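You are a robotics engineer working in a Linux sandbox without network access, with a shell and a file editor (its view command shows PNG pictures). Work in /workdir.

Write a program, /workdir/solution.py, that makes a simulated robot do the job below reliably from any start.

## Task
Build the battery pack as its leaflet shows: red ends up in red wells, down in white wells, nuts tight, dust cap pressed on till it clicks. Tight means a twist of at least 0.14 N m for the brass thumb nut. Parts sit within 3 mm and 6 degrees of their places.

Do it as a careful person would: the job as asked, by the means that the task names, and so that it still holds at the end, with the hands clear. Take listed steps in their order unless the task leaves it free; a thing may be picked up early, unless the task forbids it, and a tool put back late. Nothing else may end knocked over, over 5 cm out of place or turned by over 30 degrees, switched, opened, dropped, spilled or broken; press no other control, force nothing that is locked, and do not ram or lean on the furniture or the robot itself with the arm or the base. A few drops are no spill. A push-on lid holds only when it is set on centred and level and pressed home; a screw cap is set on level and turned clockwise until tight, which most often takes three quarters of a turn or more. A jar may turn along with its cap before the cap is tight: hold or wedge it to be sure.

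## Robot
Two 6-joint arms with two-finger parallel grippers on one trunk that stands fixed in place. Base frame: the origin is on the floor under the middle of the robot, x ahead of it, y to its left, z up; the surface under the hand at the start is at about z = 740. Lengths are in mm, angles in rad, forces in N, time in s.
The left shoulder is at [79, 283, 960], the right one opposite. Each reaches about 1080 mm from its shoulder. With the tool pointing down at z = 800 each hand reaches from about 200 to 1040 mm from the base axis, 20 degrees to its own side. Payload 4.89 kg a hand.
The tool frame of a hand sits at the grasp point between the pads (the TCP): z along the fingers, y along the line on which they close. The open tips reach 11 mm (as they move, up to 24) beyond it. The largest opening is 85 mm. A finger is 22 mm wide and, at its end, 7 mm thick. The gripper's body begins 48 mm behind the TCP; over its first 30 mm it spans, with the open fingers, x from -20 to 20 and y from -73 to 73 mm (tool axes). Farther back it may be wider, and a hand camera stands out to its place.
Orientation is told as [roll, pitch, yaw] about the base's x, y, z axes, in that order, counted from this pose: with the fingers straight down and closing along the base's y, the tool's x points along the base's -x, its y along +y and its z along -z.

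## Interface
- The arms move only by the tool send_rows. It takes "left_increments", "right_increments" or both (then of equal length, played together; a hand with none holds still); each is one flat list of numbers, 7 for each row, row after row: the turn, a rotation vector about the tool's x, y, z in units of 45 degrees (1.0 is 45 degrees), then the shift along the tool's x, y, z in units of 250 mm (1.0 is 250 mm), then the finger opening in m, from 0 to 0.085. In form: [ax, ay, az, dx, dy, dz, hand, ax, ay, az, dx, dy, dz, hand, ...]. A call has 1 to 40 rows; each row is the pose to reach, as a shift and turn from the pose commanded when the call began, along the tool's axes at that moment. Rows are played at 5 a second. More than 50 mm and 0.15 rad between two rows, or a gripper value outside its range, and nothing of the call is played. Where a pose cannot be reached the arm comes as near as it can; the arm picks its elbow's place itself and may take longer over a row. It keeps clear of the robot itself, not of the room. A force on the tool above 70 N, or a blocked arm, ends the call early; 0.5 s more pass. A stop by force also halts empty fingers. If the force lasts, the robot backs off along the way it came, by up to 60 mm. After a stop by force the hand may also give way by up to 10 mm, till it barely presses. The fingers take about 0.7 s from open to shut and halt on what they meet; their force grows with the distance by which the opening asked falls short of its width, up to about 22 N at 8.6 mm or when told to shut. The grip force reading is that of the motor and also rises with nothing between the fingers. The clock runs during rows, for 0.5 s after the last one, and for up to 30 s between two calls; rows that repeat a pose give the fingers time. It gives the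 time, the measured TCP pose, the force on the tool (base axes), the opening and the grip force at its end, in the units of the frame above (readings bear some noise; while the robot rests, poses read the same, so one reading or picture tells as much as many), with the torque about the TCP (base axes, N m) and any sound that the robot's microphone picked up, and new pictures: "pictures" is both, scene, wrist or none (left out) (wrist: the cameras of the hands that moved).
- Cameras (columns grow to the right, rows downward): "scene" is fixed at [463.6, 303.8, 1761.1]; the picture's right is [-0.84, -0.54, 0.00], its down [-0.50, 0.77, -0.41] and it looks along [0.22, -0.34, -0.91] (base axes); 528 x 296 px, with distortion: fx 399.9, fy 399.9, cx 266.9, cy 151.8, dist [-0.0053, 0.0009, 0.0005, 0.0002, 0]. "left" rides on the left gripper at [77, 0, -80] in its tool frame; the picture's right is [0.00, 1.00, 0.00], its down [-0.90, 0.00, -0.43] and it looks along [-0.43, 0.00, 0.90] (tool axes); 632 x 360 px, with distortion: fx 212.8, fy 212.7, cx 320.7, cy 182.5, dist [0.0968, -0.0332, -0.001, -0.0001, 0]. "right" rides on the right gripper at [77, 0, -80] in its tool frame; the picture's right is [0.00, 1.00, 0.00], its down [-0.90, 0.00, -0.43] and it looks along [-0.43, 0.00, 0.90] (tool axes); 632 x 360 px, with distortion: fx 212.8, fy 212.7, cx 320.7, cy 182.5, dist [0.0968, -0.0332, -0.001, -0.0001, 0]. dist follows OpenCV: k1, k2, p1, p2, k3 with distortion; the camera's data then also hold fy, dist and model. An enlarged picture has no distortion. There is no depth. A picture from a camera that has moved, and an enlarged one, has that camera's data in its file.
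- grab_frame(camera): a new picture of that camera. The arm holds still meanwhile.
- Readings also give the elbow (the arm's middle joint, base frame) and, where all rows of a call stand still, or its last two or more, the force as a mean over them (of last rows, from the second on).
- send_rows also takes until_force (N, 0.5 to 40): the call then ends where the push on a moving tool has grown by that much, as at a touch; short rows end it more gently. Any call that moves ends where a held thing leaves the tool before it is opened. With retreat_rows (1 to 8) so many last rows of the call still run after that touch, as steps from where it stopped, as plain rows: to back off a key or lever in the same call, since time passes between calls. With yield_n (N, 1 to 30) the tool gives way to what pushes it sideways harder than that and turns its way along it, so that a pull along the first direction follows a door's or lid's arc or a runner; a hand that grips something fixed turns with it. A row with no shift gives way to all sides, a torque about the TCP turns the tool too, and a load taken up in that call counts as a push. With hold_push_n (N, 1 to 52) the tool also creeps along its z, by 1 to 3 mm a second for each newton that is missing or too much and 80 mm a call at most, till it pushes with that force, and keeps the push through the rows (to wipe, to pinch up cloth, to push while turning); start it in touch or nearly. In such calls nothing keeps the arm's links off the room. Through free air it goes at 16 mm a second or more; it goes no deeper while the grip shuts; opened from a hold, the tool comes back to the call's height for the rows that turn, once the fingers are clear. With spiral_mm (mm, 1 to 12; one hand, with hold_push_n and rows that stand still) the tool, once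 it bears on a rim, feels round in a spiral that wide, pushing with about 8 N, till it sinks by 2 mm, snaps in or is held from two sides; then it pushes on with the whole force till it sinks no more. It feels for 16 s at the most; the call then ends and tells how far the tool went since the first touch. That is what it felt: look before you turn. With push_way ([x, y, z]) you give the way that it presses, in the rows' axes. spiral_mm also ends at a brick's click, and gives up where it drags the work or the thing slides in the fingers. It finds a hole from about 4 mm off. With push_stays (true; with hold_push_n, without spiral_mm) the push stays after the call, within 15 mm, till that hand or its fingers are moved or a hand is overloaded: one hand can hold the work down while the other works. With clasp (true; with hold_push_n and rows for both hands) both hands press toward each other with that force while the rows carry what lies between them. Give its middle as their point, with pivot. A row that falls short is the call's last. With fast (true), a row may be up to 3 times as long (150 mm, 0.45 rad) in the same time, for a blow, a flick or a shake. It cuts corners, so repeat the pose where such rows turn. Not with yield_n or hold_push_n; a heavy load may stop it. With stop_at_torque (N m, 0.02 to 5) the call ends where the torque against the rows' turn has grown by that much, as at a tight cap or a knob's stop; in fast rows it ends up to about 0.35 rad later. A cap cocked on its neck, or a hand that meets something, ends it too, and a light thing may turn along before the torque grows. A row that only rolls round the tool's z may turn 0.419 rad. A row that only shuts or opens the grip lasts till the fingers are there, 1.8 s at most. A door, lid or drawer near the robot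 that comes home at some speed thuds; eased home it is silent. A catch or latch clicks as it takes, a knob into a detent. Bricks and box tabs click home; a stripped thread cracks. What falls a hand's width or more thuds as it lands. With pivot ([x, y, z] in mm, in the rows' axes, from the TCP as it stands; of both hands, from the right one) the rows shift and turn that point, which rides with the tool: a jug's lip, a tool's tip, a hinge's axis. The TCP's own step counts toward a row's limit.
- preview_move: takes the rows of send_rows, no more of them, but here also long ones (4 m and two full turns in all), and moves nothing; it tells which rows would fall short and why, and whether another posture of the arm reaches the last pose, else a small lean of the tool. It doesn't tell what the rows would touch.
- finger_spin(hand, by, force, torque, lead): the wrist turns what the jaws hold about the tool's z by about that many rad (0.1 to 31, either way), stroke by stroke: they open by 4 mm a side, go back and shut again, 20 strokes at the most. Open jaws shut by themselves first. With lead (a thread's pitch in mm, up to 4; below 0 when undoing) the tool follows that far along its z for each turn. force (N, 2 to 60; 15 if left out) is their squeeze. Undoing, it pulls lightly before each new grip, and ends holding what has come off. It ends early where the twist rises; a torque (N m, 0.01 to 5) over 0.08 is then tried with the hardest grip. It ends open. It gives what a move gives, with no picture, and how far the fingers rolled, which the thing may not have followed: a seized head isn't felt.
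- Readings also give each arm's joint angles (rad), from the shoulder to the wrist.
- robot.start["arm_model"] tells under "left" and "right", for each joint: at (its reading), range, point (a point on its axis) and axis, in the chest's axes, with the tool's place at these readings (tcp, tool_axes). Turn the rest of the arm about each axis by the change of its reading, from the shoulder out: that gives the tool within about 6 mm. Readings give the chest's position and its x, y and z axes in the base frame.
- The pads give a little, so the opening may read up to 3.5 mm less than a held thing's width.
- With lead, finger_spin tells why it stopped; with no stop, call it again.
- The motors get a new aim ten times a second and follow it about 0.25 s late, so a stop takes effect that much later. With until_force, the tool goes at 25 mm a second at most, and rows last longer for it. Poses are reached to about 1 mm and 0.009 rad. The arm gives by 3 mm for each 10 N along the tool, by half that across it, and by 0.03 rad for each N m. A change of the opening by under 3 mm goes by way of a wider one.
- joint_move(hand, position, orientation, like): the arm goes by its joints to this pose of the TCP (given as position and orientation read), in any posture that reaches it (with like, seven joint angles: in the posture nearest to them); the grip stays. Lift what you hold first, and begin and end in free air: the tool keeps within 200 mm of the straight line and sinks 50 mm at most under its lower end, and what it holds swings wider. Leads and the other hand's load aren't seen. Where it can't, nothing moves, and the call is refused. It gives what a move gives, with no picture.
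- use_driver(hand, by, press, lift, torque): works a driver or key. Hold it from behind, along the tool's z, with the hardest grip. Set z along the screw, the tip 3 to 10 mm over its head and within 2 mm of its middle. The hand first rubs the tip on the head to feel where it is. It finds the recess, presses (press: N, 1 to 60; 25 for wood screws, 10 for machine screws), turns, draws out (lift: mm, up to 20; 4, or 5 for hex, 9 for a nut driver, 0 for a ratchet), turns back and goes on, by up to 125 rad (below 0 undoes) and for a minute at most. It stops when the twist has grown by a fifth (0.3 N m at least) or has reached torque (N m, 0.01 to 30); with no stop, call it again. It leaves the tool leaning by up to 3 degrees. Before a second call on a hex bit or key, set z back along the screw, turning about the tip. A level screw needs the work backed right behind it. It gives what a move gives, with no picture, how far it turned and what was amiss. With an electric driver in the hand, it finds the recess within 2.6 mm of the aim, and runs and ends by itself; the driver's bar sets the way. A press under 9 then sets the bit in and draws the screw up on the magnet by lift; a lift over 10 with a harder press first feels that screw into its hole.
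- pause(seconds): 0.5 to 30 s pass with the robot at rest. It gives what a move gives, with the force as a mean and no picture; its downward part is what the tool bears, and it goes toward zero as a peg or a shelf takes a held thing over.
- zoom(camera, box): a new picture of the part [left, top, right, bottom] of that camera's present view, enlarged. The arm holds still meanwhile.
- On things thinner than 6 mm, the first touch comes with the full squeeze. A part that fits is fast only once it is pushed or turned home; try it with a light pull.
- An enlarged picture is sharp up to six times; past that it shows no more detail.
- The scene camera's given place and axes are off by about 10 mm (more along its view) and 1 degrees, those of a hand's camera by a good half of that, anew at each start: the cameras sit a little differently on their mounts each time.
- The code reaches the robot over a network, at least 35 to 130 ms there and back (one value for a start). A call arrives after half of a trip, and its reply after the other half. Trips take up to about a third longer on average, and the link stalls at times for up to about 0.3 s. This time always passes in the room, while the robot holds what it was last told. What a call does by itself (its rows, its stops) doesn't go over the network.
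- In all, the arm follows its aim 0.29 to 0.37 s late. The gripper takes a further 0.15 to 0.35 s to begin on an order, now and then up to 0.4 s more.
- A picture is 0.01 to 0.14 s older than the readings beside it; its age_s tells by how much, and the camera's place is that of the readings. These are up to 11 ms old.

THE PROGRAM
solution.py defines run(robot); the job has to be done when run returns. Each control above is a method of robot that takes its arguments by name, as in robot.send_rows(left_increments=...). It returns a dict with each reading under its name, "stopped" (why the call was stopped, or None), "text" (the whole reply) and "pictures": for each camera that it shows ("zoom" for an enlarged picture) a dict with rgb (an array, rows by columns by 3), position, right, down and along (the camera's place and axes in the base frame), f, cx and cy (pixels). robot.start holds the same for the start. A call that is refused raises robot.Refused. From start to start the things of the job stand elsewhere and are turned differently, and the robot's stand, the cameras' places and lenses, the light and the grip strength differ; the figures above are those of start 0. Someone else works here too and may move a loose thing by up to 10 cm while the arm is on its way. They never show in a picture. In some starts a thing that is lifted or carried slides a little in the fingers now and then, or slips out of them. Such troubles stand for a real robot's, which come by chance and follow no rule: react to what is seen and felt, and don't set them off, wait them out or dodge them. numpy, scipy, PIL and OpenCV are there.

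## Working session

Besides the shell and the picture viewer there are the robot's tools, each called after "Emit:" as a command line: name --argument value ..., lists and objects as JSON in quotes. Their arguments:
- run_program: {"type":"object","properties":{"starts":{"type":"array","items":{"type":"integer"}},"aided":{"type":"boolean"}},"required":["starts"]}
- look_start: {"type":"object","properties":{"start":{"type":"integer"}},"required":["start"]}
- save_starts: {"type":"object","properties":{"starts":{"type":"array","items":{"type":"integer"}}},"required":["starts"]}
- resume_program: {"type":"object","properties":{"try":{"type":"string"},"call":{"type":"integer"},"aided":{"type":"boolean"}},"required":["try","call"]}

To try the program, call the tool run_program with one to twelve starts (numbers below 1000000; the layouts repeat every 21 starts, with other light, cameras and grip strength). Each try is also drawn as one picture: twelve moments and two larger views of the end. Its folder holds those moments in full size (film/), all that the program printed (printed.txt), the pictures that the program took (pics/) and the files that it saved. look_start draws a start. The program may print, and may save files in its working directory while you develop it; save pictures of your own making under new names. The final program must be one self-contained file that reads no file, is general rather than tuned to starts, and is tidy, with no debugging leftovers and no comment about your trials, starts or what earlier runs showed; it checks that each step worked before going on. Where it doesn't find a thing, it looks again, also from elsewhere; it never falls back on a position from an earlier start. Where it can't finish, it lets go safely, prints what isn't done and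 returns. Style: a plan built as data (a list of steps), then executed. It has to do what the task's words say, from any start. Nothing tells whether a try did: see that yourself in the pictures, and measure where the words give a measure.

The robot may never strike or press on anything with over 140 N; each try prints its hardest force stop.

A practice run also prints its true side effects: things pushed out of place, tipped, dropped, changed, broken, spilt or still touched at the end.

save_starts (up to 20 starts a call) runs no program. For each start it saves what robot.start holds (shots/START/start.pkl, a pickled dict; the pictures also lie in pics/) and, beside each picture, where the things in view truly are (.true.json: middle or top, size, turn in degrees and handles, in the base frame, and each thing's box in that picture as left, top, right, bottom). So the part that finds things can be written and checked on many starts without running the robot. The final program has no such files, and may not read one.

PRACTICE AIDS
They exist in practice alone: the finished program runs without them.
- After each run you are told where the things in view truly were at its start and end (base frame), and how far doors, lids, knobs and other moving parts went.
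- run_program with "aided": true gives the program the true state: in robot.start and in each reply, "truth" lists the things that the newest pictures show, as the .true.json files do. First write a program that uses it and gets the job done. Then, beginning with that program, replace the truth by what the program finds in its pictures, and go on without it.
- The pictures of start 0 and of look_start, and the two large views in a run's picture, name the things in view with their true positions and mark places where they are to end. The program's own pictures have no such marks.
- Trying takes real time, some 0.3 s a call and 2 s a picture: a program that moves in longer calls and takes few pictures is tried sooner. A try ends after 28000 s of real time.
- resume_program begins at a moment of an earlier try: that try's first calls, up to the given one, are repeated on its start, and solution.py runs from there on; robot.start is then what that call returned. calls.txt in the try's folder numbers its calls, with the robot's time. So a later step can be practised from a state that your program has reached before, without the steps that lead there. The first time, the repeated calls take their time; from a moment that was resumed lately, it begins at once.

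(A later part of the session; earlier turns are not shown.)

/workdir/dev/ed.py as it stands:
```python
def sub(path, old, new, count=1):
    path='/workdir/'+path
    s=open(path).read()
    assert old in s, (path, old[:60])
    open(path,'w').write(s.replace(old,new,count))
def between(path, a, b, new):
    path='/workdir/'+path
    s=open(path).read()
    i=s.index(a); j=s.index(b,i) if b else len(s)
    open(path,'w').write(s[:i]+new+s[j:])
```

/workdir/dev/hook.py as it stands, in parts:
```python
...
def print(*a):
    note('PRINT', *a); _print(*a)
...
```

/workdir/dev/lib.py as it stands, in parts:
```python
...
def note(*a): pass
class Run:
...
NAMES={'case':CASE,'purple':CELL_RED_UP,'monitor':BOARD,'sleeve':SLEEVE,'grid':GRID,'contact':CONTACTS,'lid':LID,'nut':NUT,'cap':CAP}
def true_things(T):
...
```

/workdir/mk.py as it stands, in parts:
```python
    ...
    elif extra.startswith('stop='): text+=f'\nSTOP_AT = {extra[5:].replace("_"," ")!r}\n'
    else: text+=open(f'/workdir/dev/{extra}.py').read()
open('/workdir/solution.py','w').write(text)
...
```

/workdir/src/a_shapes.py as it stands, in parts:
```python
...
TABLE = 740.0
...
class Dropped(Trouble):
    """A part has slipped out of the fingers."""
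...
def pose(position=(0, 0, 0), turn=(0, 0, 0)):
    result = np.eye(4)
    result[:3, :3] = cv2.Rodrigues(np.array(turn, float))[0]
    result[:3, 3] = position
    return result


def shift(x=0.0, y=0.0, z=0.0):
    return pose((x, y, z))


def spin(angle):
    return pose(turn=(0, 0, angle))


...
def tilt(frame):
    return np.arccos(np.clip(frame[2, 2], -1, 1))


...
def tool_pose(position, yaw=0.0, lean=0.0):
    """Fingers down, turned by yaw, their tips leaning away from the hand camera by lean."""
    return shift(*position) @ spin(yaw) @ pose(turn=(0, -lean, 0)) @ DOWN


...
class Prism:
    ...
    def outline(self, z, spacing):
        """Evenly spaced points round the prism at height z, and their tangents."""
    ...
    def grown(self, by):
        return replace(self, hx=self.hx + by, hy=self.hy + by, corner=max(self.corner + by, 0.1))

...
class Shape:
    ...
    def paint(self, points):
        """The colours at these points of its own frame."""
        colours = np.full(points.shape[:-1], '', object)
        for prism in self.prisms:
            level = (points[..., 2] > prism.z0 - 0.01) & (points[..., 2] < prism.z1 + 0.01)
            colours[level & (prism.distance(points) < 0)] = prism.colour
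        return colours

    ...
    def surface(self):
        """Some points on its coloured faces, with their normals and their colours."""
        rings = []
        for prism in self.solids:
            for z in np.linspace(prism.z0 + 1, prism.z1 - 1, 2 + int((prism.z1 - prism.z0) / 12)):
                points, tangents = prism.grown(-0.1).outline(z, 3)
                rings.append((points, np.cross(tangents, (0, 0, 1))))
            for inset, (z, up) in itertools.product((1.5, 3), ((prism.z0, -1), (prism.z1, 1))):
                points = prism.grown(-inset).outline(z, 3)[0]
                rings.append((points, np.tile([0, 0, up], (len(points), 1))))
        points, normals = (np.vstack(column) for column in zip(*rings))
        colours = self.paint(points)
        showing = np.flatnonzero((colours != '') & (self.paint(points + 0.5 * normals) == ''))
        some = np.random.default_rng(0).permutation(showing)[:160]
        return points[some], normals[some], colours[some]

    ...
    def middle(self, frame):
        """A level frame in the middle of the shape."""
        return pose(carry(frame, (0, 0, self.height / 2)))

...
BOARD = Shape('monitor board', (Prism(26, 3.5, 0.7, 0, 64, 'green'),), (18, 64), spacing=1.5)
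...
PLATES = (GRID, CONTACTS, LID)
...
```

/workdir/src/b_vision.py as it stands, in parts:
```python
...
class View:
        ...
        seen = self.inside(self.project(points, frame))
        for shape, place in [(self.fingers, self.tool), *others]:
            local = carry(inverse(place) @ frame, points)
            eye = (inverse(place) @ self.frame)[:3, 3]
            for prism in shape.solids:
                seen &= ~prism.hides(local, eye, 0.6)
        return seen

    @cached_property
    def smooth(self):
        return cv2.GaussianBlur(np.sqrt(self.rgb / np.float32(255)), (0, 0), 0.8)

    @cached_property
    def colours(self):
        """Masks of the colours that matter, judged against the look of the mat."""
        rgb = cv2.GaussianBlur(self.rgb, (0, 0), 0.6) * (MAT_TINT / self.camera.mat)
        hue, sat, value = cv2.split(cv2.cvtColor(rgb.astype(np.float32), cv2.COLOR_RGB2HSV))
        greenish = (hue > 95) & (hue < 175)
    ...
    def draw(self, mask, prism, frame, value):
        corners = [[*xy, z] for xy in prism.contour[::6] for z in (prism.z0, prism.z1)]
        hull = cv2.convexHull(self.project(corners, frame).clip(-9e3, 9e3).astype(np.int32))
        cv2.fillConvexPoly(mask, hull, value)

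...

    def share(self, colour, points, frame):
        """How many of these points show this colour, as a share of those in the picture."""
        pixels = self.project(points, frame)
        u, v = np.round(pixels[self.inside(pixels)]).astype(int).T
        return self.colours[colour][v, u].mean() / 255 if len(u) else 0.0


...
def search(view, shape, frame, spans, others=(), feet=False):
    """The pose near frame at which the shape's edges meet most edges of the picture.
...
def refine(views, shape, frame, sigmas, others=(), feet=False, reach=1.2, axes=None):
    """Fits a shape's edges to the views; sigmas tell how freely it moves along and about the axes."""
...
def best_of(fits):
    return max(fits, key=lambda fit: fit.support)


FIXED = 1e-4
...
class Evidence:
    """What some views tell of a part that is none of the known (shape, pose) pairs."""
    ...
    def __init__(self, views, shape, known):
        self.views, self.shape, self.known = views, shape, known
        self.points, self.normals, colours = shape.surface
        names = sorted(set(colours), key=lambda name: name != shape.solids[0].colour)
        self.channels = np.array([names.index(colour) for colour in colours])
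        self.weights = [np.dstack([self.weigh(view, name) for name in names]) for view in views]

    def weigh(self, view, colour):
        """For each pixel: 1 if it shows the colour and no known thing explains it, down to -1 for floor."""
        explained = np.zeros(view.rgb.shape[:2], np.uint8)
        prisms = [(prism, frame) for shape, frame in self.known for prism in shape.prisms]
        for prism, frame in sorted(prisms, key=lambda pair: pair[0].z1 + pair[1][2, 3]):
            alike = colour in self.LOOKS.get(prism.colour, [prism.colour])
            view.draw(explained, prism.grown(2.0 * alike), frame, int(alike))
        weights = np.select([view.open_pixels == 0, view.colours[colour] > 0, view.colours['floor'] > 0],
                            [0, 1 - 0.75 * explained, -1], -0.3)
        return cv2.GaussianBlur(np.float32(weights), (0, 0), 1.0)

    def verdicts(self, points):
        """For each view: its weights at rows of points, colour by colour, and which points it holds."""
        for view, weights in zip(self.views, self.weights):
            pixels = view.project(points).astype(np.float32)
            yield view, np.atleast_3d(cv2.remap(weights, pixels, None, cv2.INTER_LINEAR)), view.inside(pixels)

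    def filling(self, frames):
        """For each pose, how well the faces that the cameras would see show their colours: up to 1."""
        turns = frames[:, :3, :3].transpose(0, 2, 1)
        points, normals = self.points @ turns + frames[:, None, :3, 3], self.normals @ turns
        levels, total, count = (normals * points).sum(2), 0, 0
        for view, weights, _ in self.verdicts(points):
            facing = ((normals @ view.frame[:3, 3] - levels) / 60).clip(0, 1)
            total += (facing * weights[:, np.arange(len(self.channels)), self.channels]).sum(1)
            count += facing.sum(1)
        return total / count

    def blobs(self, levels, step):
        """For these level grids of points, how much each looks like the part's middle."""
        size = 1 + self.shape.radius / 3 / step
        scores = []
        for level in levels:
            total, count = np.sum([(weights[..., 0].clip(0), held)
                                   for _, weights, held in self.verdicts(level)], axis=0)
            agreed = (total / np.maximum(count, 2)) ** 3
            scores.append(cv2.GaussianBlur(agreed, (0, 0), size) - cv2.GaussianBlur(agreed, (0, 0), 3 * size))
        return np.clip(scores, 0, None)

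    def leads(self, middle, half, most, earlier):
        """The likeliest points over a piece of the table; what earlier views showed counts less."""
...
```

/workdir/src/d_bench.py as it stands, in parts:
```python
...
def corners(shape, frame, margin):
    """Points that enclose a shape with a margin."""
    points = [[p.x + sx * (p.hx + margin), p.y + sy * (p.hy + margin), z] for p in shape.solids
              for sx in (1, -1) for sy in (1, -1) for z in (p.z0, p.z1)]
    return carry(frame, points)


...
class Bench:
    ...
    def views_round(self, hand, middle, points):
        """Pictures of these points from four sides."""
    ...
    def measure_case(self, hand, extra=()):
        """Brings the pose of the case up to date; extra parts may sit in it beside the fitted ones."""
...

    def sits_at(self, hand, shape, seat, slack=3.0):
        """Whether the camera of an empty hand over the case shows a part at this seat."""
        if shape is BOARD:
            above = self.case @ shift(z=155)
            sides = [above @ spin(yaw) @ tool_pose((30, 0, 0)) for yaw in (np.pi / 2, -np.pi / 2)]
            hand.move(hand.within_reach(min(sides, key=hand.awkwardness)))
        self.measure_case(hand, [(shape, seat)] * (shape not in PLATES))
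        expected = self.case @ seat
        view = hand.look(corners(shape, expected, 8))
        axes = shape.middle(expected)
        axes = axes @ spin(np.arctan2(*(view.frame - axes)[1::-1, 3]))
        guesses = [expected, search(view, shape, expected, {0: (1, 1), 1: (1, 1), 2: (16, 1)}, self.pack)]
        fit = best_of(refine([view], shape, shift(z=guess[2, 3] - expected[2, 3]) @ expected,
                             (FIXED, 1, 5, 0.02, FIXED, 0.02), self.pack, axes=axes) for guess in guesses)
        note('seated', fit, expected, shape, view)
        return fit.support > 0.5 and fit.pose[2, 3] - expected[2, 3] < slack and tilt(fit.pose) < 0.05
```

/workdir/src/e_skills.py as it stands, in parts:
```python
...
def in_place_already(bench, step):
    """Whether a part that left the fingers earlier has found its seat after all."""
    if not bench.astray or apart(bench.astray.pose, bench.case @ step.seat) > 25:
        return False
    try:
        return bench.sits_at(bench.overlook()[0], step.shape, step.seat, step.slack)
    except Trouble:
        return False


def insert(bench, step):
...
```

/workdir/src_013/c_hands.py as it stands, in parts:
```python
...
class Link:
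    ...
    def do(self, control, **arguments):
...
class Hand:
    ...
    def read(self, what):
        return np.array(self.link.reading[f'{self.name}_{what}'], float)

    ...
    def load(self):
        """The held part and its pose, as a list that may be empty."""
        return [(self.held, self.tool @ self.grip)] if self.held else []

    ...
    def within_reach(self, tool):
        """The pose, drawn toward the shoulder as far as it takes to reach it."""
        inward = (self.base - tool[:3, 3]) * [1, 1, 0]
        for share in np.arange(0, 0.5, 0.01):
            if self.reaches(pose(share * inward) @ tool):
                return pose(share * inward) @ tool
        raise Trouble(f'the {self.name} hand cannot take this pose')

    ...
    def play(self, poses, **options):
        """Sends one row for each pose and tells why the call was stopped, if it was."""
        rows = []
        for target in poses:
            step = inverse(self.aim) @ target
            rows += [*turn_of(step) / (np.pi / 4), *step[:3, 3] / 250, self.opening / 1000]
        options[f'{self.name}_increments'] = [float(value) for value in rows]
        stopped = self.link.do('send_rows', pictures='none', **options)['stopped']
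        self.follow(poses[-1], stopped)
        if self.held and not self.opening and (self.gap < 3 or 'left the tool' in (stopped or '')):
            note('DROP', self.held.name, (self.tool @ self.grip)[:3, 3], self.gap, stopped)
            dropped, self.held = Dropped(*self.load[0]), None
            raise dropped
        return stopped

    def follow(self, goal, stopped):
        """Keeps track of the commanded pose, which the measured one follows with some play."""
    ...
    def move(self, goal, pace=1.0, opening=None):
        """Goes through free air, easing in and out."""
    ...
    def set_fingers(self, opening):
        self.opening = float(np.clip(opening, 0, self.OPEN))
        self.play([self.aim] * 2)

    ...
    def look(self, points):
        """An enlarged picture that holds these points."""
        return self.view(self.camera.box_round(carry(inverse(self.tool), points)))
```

View /workdir/v/a.png

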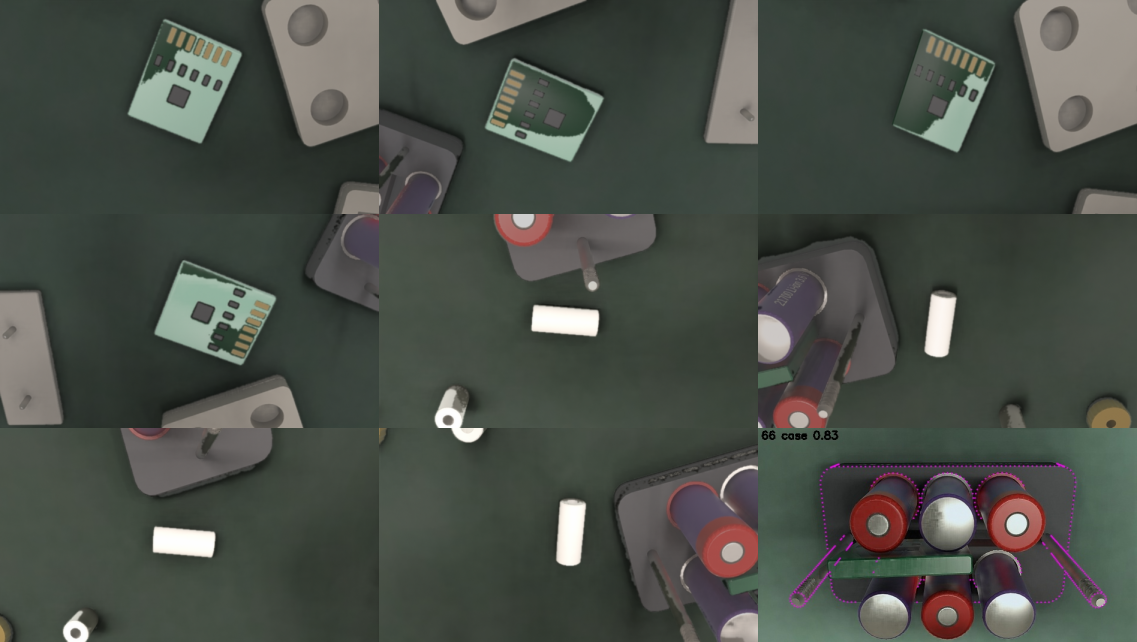

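```bash
cd /workdir && cat > /tmp/e7.py <<'EOF'
import sys; sys.path.insert(0,'/workdir/dev')
from ed import *
A,B,C,D,E,F=['src/'+n for n in('a_shapes.py','b_vision.py','c_hands.py','d_bench.py','e_skills.py','f_plan.py')]
between(A,'''        """Some points on its coloured faces''','''    @cached_property
    def flip''','''        """Some points on its coloured faces: their places, their colours, and normals as long as
        the areas that they stand for."""
        rings = []
        for prism in self.solids:
            levels = np.linspace(prism.z0 + 1, prism.z1 - 1, 2 + int((prism.z1 - prism.z0) / 12))
            for z in levels:
                points, tangents = prism.grown(-0.1).outline(z, 3)
                rings.append((points, np.cross(tangents, (0, 0, 3 * (prism.z1 - prism.z0) / len(levels)))))
            area = cv2.contourArea(np.float32(prism.contour))
            for inset, (z, up) in itertools.product((1.5, 3), ((prism.z0, -1), (prism.z1, 1))):
                points = prism.grown(-inset).outline(z, 3)[0]
                rings.append((points, np.tile([0, 0, up * area / 2 / len(points)], (len(points), 1))))
        points, normals = (np.vstack(column) for column in zip(*rings))
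        colours = self.paint(points)
        outside = points + 0.5 * normals / np.linalg.norm(normals, axis=1)[:, None]
        showing = np.flatnonzero((colours != '') & (self.paint(outside) == ''))
        some = np.random.default_rng(0).permutation(showing)[:200]
        return points[some], colours[some], normals[some]

''')
sub(B,"self.points, self.normals, colours = shape.surface","self.points, colours, self.normals = shape.surface")
between(B,'    def weigh(self','    def verdicts','''    def weigh(self, view, colour):
        """For each pixel: 1 if it shows the colour, less if something else explains that."""
        seen, explained = view.colours[colour], np.zeros(view.rgb.shape[:2], np.uint8)
        prisms = [(prism, frame) for shape, frame in self.known for prism in shape.prisms]
        for prism, frame in sorted(prisms, key=lambda pair: pair[0].z1 + pair[1][2, 3]):
            alike = colour in self.LOOKS.get(prism.colour, [prism.colour])
            view.draw(explained, prism.grown(2.0 * alike), frame, int(alike))
        if colour == 'white':
            explained |= view.wide_patches(seen, 21)
        weights = np.where(seen > 0, 1 - 0.75 * explained, -0.4) * (view.open_pixels > 0)
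        return cv2.GaussianBlur(np.float32(weights), (0, 0), 1.0)

''')
sub(B,'''    def share(self, colour, points, frame):''','''    def wide_patches(self, mask, width):
        """The parts of a mask that are at least this wide on the table, small gaps aside."""
        def grow(region, by):
            return cv2.distanceTransform(np.uint8(~region), cv2.DIST_L2, 5) <= by * scale

        scale = self.focal / (self.frame[2, 3] - TABLE)
        closed = ~grow(~grow(mask > 0, width / 4), width / 4)
        return grow(~grow(~closed, width / 2), 0.7 * width)

    def share(self, colour, points, frame):''')
between(B,'    def filling(','    def blobs','''    def filling(self, frames):
        """For each pose, how much of the part's colours its outline would hold: about 1 at best."""
        turns = frames[:, :3, :3].transpose(0, 2, 1)
        points, normals = self.points @ turns + frames[:, None, :3, 3], self.normals @ turns
        total = 0
        for view, weights, _ in self.verdicts(points):
            rays = view.frame[:3, 3] - points.mean(1)
            areas = (normals @ (rays / np.linalg.norm(rays, axis=1)[:, None])[..., None])[..., 0].clip(0)
            total += (areas * weights[:, np.arange(len(self.channels)), self.channels]).sum(1)
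        return 4 * total / np.linalg.norm(self.normals, axis=1).sum() / len(self.views)

''')
between(D,'    def sits_at(','','''    def sits_at(self, hand, shape, seat, slack=3.0, all_round=False):
        """Whether the camera of an empty hand over the case shows a part at this seat."""
        if shape is BOARD:
            above = self.case @ shift(z=155)
            sides = [above @ spin(yaw) @ tool_pose((30, 0, 0)) for yaw in (np.pi / 2, -np.pi / 2)]
            hand.move(hand.within_reach(min(sides, key=hand.awkwardness)))
        self.measure_case(hand, [(shape, seat)] * (shape not in PLATES))
        expected = self.case @ seat
        box = corners(shape, expected, 8)
        views = self.views_round(hand, expected[:3, 3], box) if all_round else [hand.look(box)]
        axes = shape.middle(expected)
        axes = axes @ spin(np.arctan2(*(views[0].frame - axes)[1::-1, 3]))
        raised = search(views[0], shape, expected, {0: (1, 1), 1: (1, 1), 2: (16, 1)}, self.pack)
        fit = best_of(refine(views, shape, shift(z=rise) @ expected, (FIXED, 1, 5, 0.02, FIXED, 0.02),
                             self.pack, axes=axes) for rise in (0, raised[2, 3] - expected[2, 3]))
        note('seated', fit, expected, shape, views[0])
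        return fit.support > 0.5 and fit.pose[2, 3] - expected[2, 3] < slack and tilt(fit.pose) < 0.05
''')
sub(E,"step.shape, step.seat, step.slack)","step.shape, step.seat, step.slack, True)")
between(C,"        options[f'{self.name}_increments']","        return stopped\n",'''        options[f'{self.name}_increments'] = [float(value) for value in rows]
        gap = self.gap
        stopped = self.link.do('send_rows', pictures='none', **options)['stopped']
        self.follow(poses[-1], stopped)
        if self.held and not self.opening and (self.gap < 3 or 'left the tool' in (stopped or '')):
            note('DROP', self.held.name, (self.tool @ self.grip)[:3, 3], self.gap, stopped)
            dropped, self.held = Dropped(*self.load[0]), None
            self.set_fingers(gap + 8)
            raise dropped
''')
EOF
python3 /tmp/e7.py; cat > dev/k4.py <<'EOF'
"""replay the seeks of runs offline: leads of the wide round, fits of close rounds near the truth"""
from lib import *
import re
cv2.setNumThreads(1)
np.set_printoptions(precision=0,suppress=True,linewidth=200)
def job(run,only):
    R=Run(run);log=open(R.dir+'/log.txt').read().splitlines();out=[]
    for k,l in enumerate(log):
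        if not re.search('INJECT|DROP',l): continue
        name=re.search(r'(?:INJECT|DROP) (.*?) \[',l)[1]
        if only and not re.search(only,name): continue
        shape=[s for s in NAMES.values() if s.name==name][0]
        place=np.array(re.findall(r'\[(.*?)\]',l)[0].split(),float)[:2]
        rest=[]
        for x in log[k+2:]:
            if re.search('INJECT|DROP|found|nowhere| == ',x): break
            if ' seek ' in x: rest.append((int(re.search(r' v(\d+) ',x)[1]),np.array(re.findall(r'\[(.*?)\]',x)[0].split(),float)))
        if not rest: continue
        i=rest[0][0]
        known=[(globals()[n],f) for n,f in R.L[i]['known']]
        ts=[x[2] for x in true_things([t for e in R.L[i-7:rest[-1][0]+1] for t in e['truth']][::-1]) if x[0].name==name]
        st=max(ts,key=lambda t:min([np.linalg.norm(s.middle(f)[:3,3]-t['centre']) for s,f in known if s.name==name],default=0))
        c=np.array(st['centre'])
        L=Evidence([R[j] for j in range(i-7,i-3)],shape,known).leads(place,150,2,[R[j] for j in range(10)])
        text=f'{run} v{i} {name} {c} {st["tilt"]} off {np.linalg.norm(c[:2]-place):.0f} leads '+' '.join(str(l-c) for l in L)
        j,lead=min(rest,key=lambda r:np.linalg.norm(r[1]-c))
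        lead=min([lead]+L,key=lambda l:np.linalg.norm(l-c)) if np.linalg.norm(lead-c)>35 else lead
        t0=time.process_time()
        ev=Evidence([R[n] for n in range(j-3,j+1)],shape,known);f=ev.fit(lead)
        print(text,f'| v{j} fit',(shape.middle(f.pose)[:3,3]-c).round(1).tolist(),round(np.degrees(tilt(f.pose))),f'sup {f.support:.2f} fill {ev.filling(f.pose[None])[0]:.2f} t {time.process_time()-t0:.0f}',flush=True)
if __name__=='__main__':
    from multiprocessing import Pool
    Pool(2).starmap(job,[(r,sys.argv[1]) for r in sys.argv[2:]],1)
EOF
cd dev; export OMP_NUM_THREADS=1 OPENBLAS_NUM_THREADS=1; python3 k4.py '' 015_start{0,3,6,7,8,9}
```

```text
015_start3 v34 cell [603.  47. 775.] 0 off 15 leads [ -0.  -0. -22.] [ -9. 147.  82.] | v34 fit [0.0, -0.0, 0.0] 0 sup 0.84 fill 0.28 t 11
015_start0 v28 cell [615. 106. 751.] 90 off 69 leads [ -1. -12.  10.] [-1. 30. -6.] | v28 fit [0.4, 0.4, -0.2] 89 sup 0.77 fill 1.05 t 11
015_start3 v77 monitor board [643.  43. 847.] 0 off 12 leads [ 1.  9. 10.] | v95 fit [0.0, 0.6, 0.2] 0 sup 0.75 fill 0.04 t 11
015_start0 v38 cell [410.  86. 751.] 90 off 207 leads [ 56. -32.  82.] [59. 19. 82.] | v56 fit [0.5, -0.2, -0.6] 89 sup 0.81 fill 1.03 t 10
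015_start6 v46 cell [595.  25. 751.] 90 off 61 leads [-23. -11.   2.] [16.  4. 10.] | v46 fit [-0.9, -1.0, 0.3] 89 sup 0.85 fill 1.01 t 9
015_start0 v83 cell [510. -62. 751.] 90 off 52 leads [13.  5.  2.] [-26.  -7.  -6.] | v83 fit [0.6, -0.1, -0.4] 89 sup 0.80 fill 1.04 t 10
015_start6 v76 monitor board [730.  63. 772.] 0 off 5 leads [-3.  5. 13.] | v98 fit [-0.0, -0.9, 4.5] 1 sup 0.59 fill 0.10 t 9
015_start0 v95 cell [470. -27. 775.] 0 off 0 leads [  0.  -0. -30.] [105. -18.  10.] | v95 fit [0.3, 0.4, 0.1] 0 sup 0.70 fill 0.27 t 10
015_start7 v28 cell [572.  83. 775.] 180 off 7 leads [  2.   1. -22.] [110.  67.  34.] | v28 fit [-0.4, 0.3, 0.7] 180 sup 0.78 fill 0.15 t 10
015_start0 v117 cell [545.  96. 775.] 0 off 1 leads [  0.   0. -30.] | v117 fit [0.3, -0.1, 0.0] 0 sup 0.83 fill 0.27 t 9
015_start7 v82 sleeve [526.  53. 747.] 90 off 36 leads [-2.  3. -2.] [-179.   27.   62.] | v82 fit [-0.0, 1.1, 0.4] 90 sup 0.80 fill 1.00 t 6
015_start7 v100 sleeve [881. 186. 747.] 90 off 16 leads [ 0.  1. -2.] [ 24. -65.  22.] | v100 fit [-0.3, 0.9, 0.6] 90 sup 0.79 fill 0.96 t 5
015_start0 v133 cell [509. -55. 751.] 90 off 69 leads [7. 8. 2.] [-23. -22.  -6.] | v133 fit [-0.7, -0.4, -0.5] 89 sup 0.79 fill 1.04 t 10
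015_start0 v156 sleeve [802.  96. 756.] 0 off 2 leads [ 1. -2. 13.] [-95.  49. -11.] | v174 fit [0.3, -0.6, 0.3] 0 sup 0.94 fill 0.35 t 5
015_start8 v28 cell [738. 217. 751.] 90 off 97 leads [-5. -2.  2.] [34. 10. -6.] | v28 fit [1.2, 0.1, -0.4] 90 sup 0.82 fill 1.07 t 10
015_start0 v190 sleeve [665. -38. 756.] 0 off 1 leads [ 1.  0. 13.] [  7. 129.  93.] | v190 fit [0.4, 0.3, 0.3] 1 sup 0.86 fill 0.23 t 6
015_start8 v46 cell [745. 297. 792.] 180 off 1 leads [ 1.  1. -7.] [64. 58.  9.] | v46 fit [0.5, 0.2, -0.0] 180 sup 0.89 fill 0.04 t 8
015_start0 v206 cell grid [ 693. -127.  744.] 0 off 6 leads [-8. 28.  1.] [ -8. -62.   1.] | v206 fit [0.1, -0.4, -0.1] 0 sup 0.93 fill 1.63 t 10
015_start8 v142 sleeve [825.  57. 756.] 0 off 101 leads [-43.  58. -11.] [-28. 181.  -3.] | v160 fit [-0.1, -0.6, -0.2] 0 sup 0.74 fill 0.31 t 6
015_start9 v28 cell [510. 141. 751.] 90 off 68 leads [-25.  11.  10.] [14. -7. 10.] | v28 fit [-1.1, 0.9, 0.3] 89 sup 0.81 fill 0.94 t 8
015_start9 v76 monitor board [638.  24. 743.] 90 off 35 leads [15.  4.  2.] [-42.   7. 114.] | v76 fit [-0.7, 0.1, 1.0] 91 sup 0.82 fill 0.69 t 7
```

```bash
cd /workdir; ls; wc -l src/*.py
```

```text
dev
mk.py
mont.py
pics
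runs
shots
solution.py
src
src_009
src_011
src_013
start0
v
  355 src/a_shapes.py
  525 src/b_vision.py
  185 src/c_hands.py
  323 src/d_bench.py
  445 src/e_skills.py
  115 src/f_plan.py
 1948 total
```

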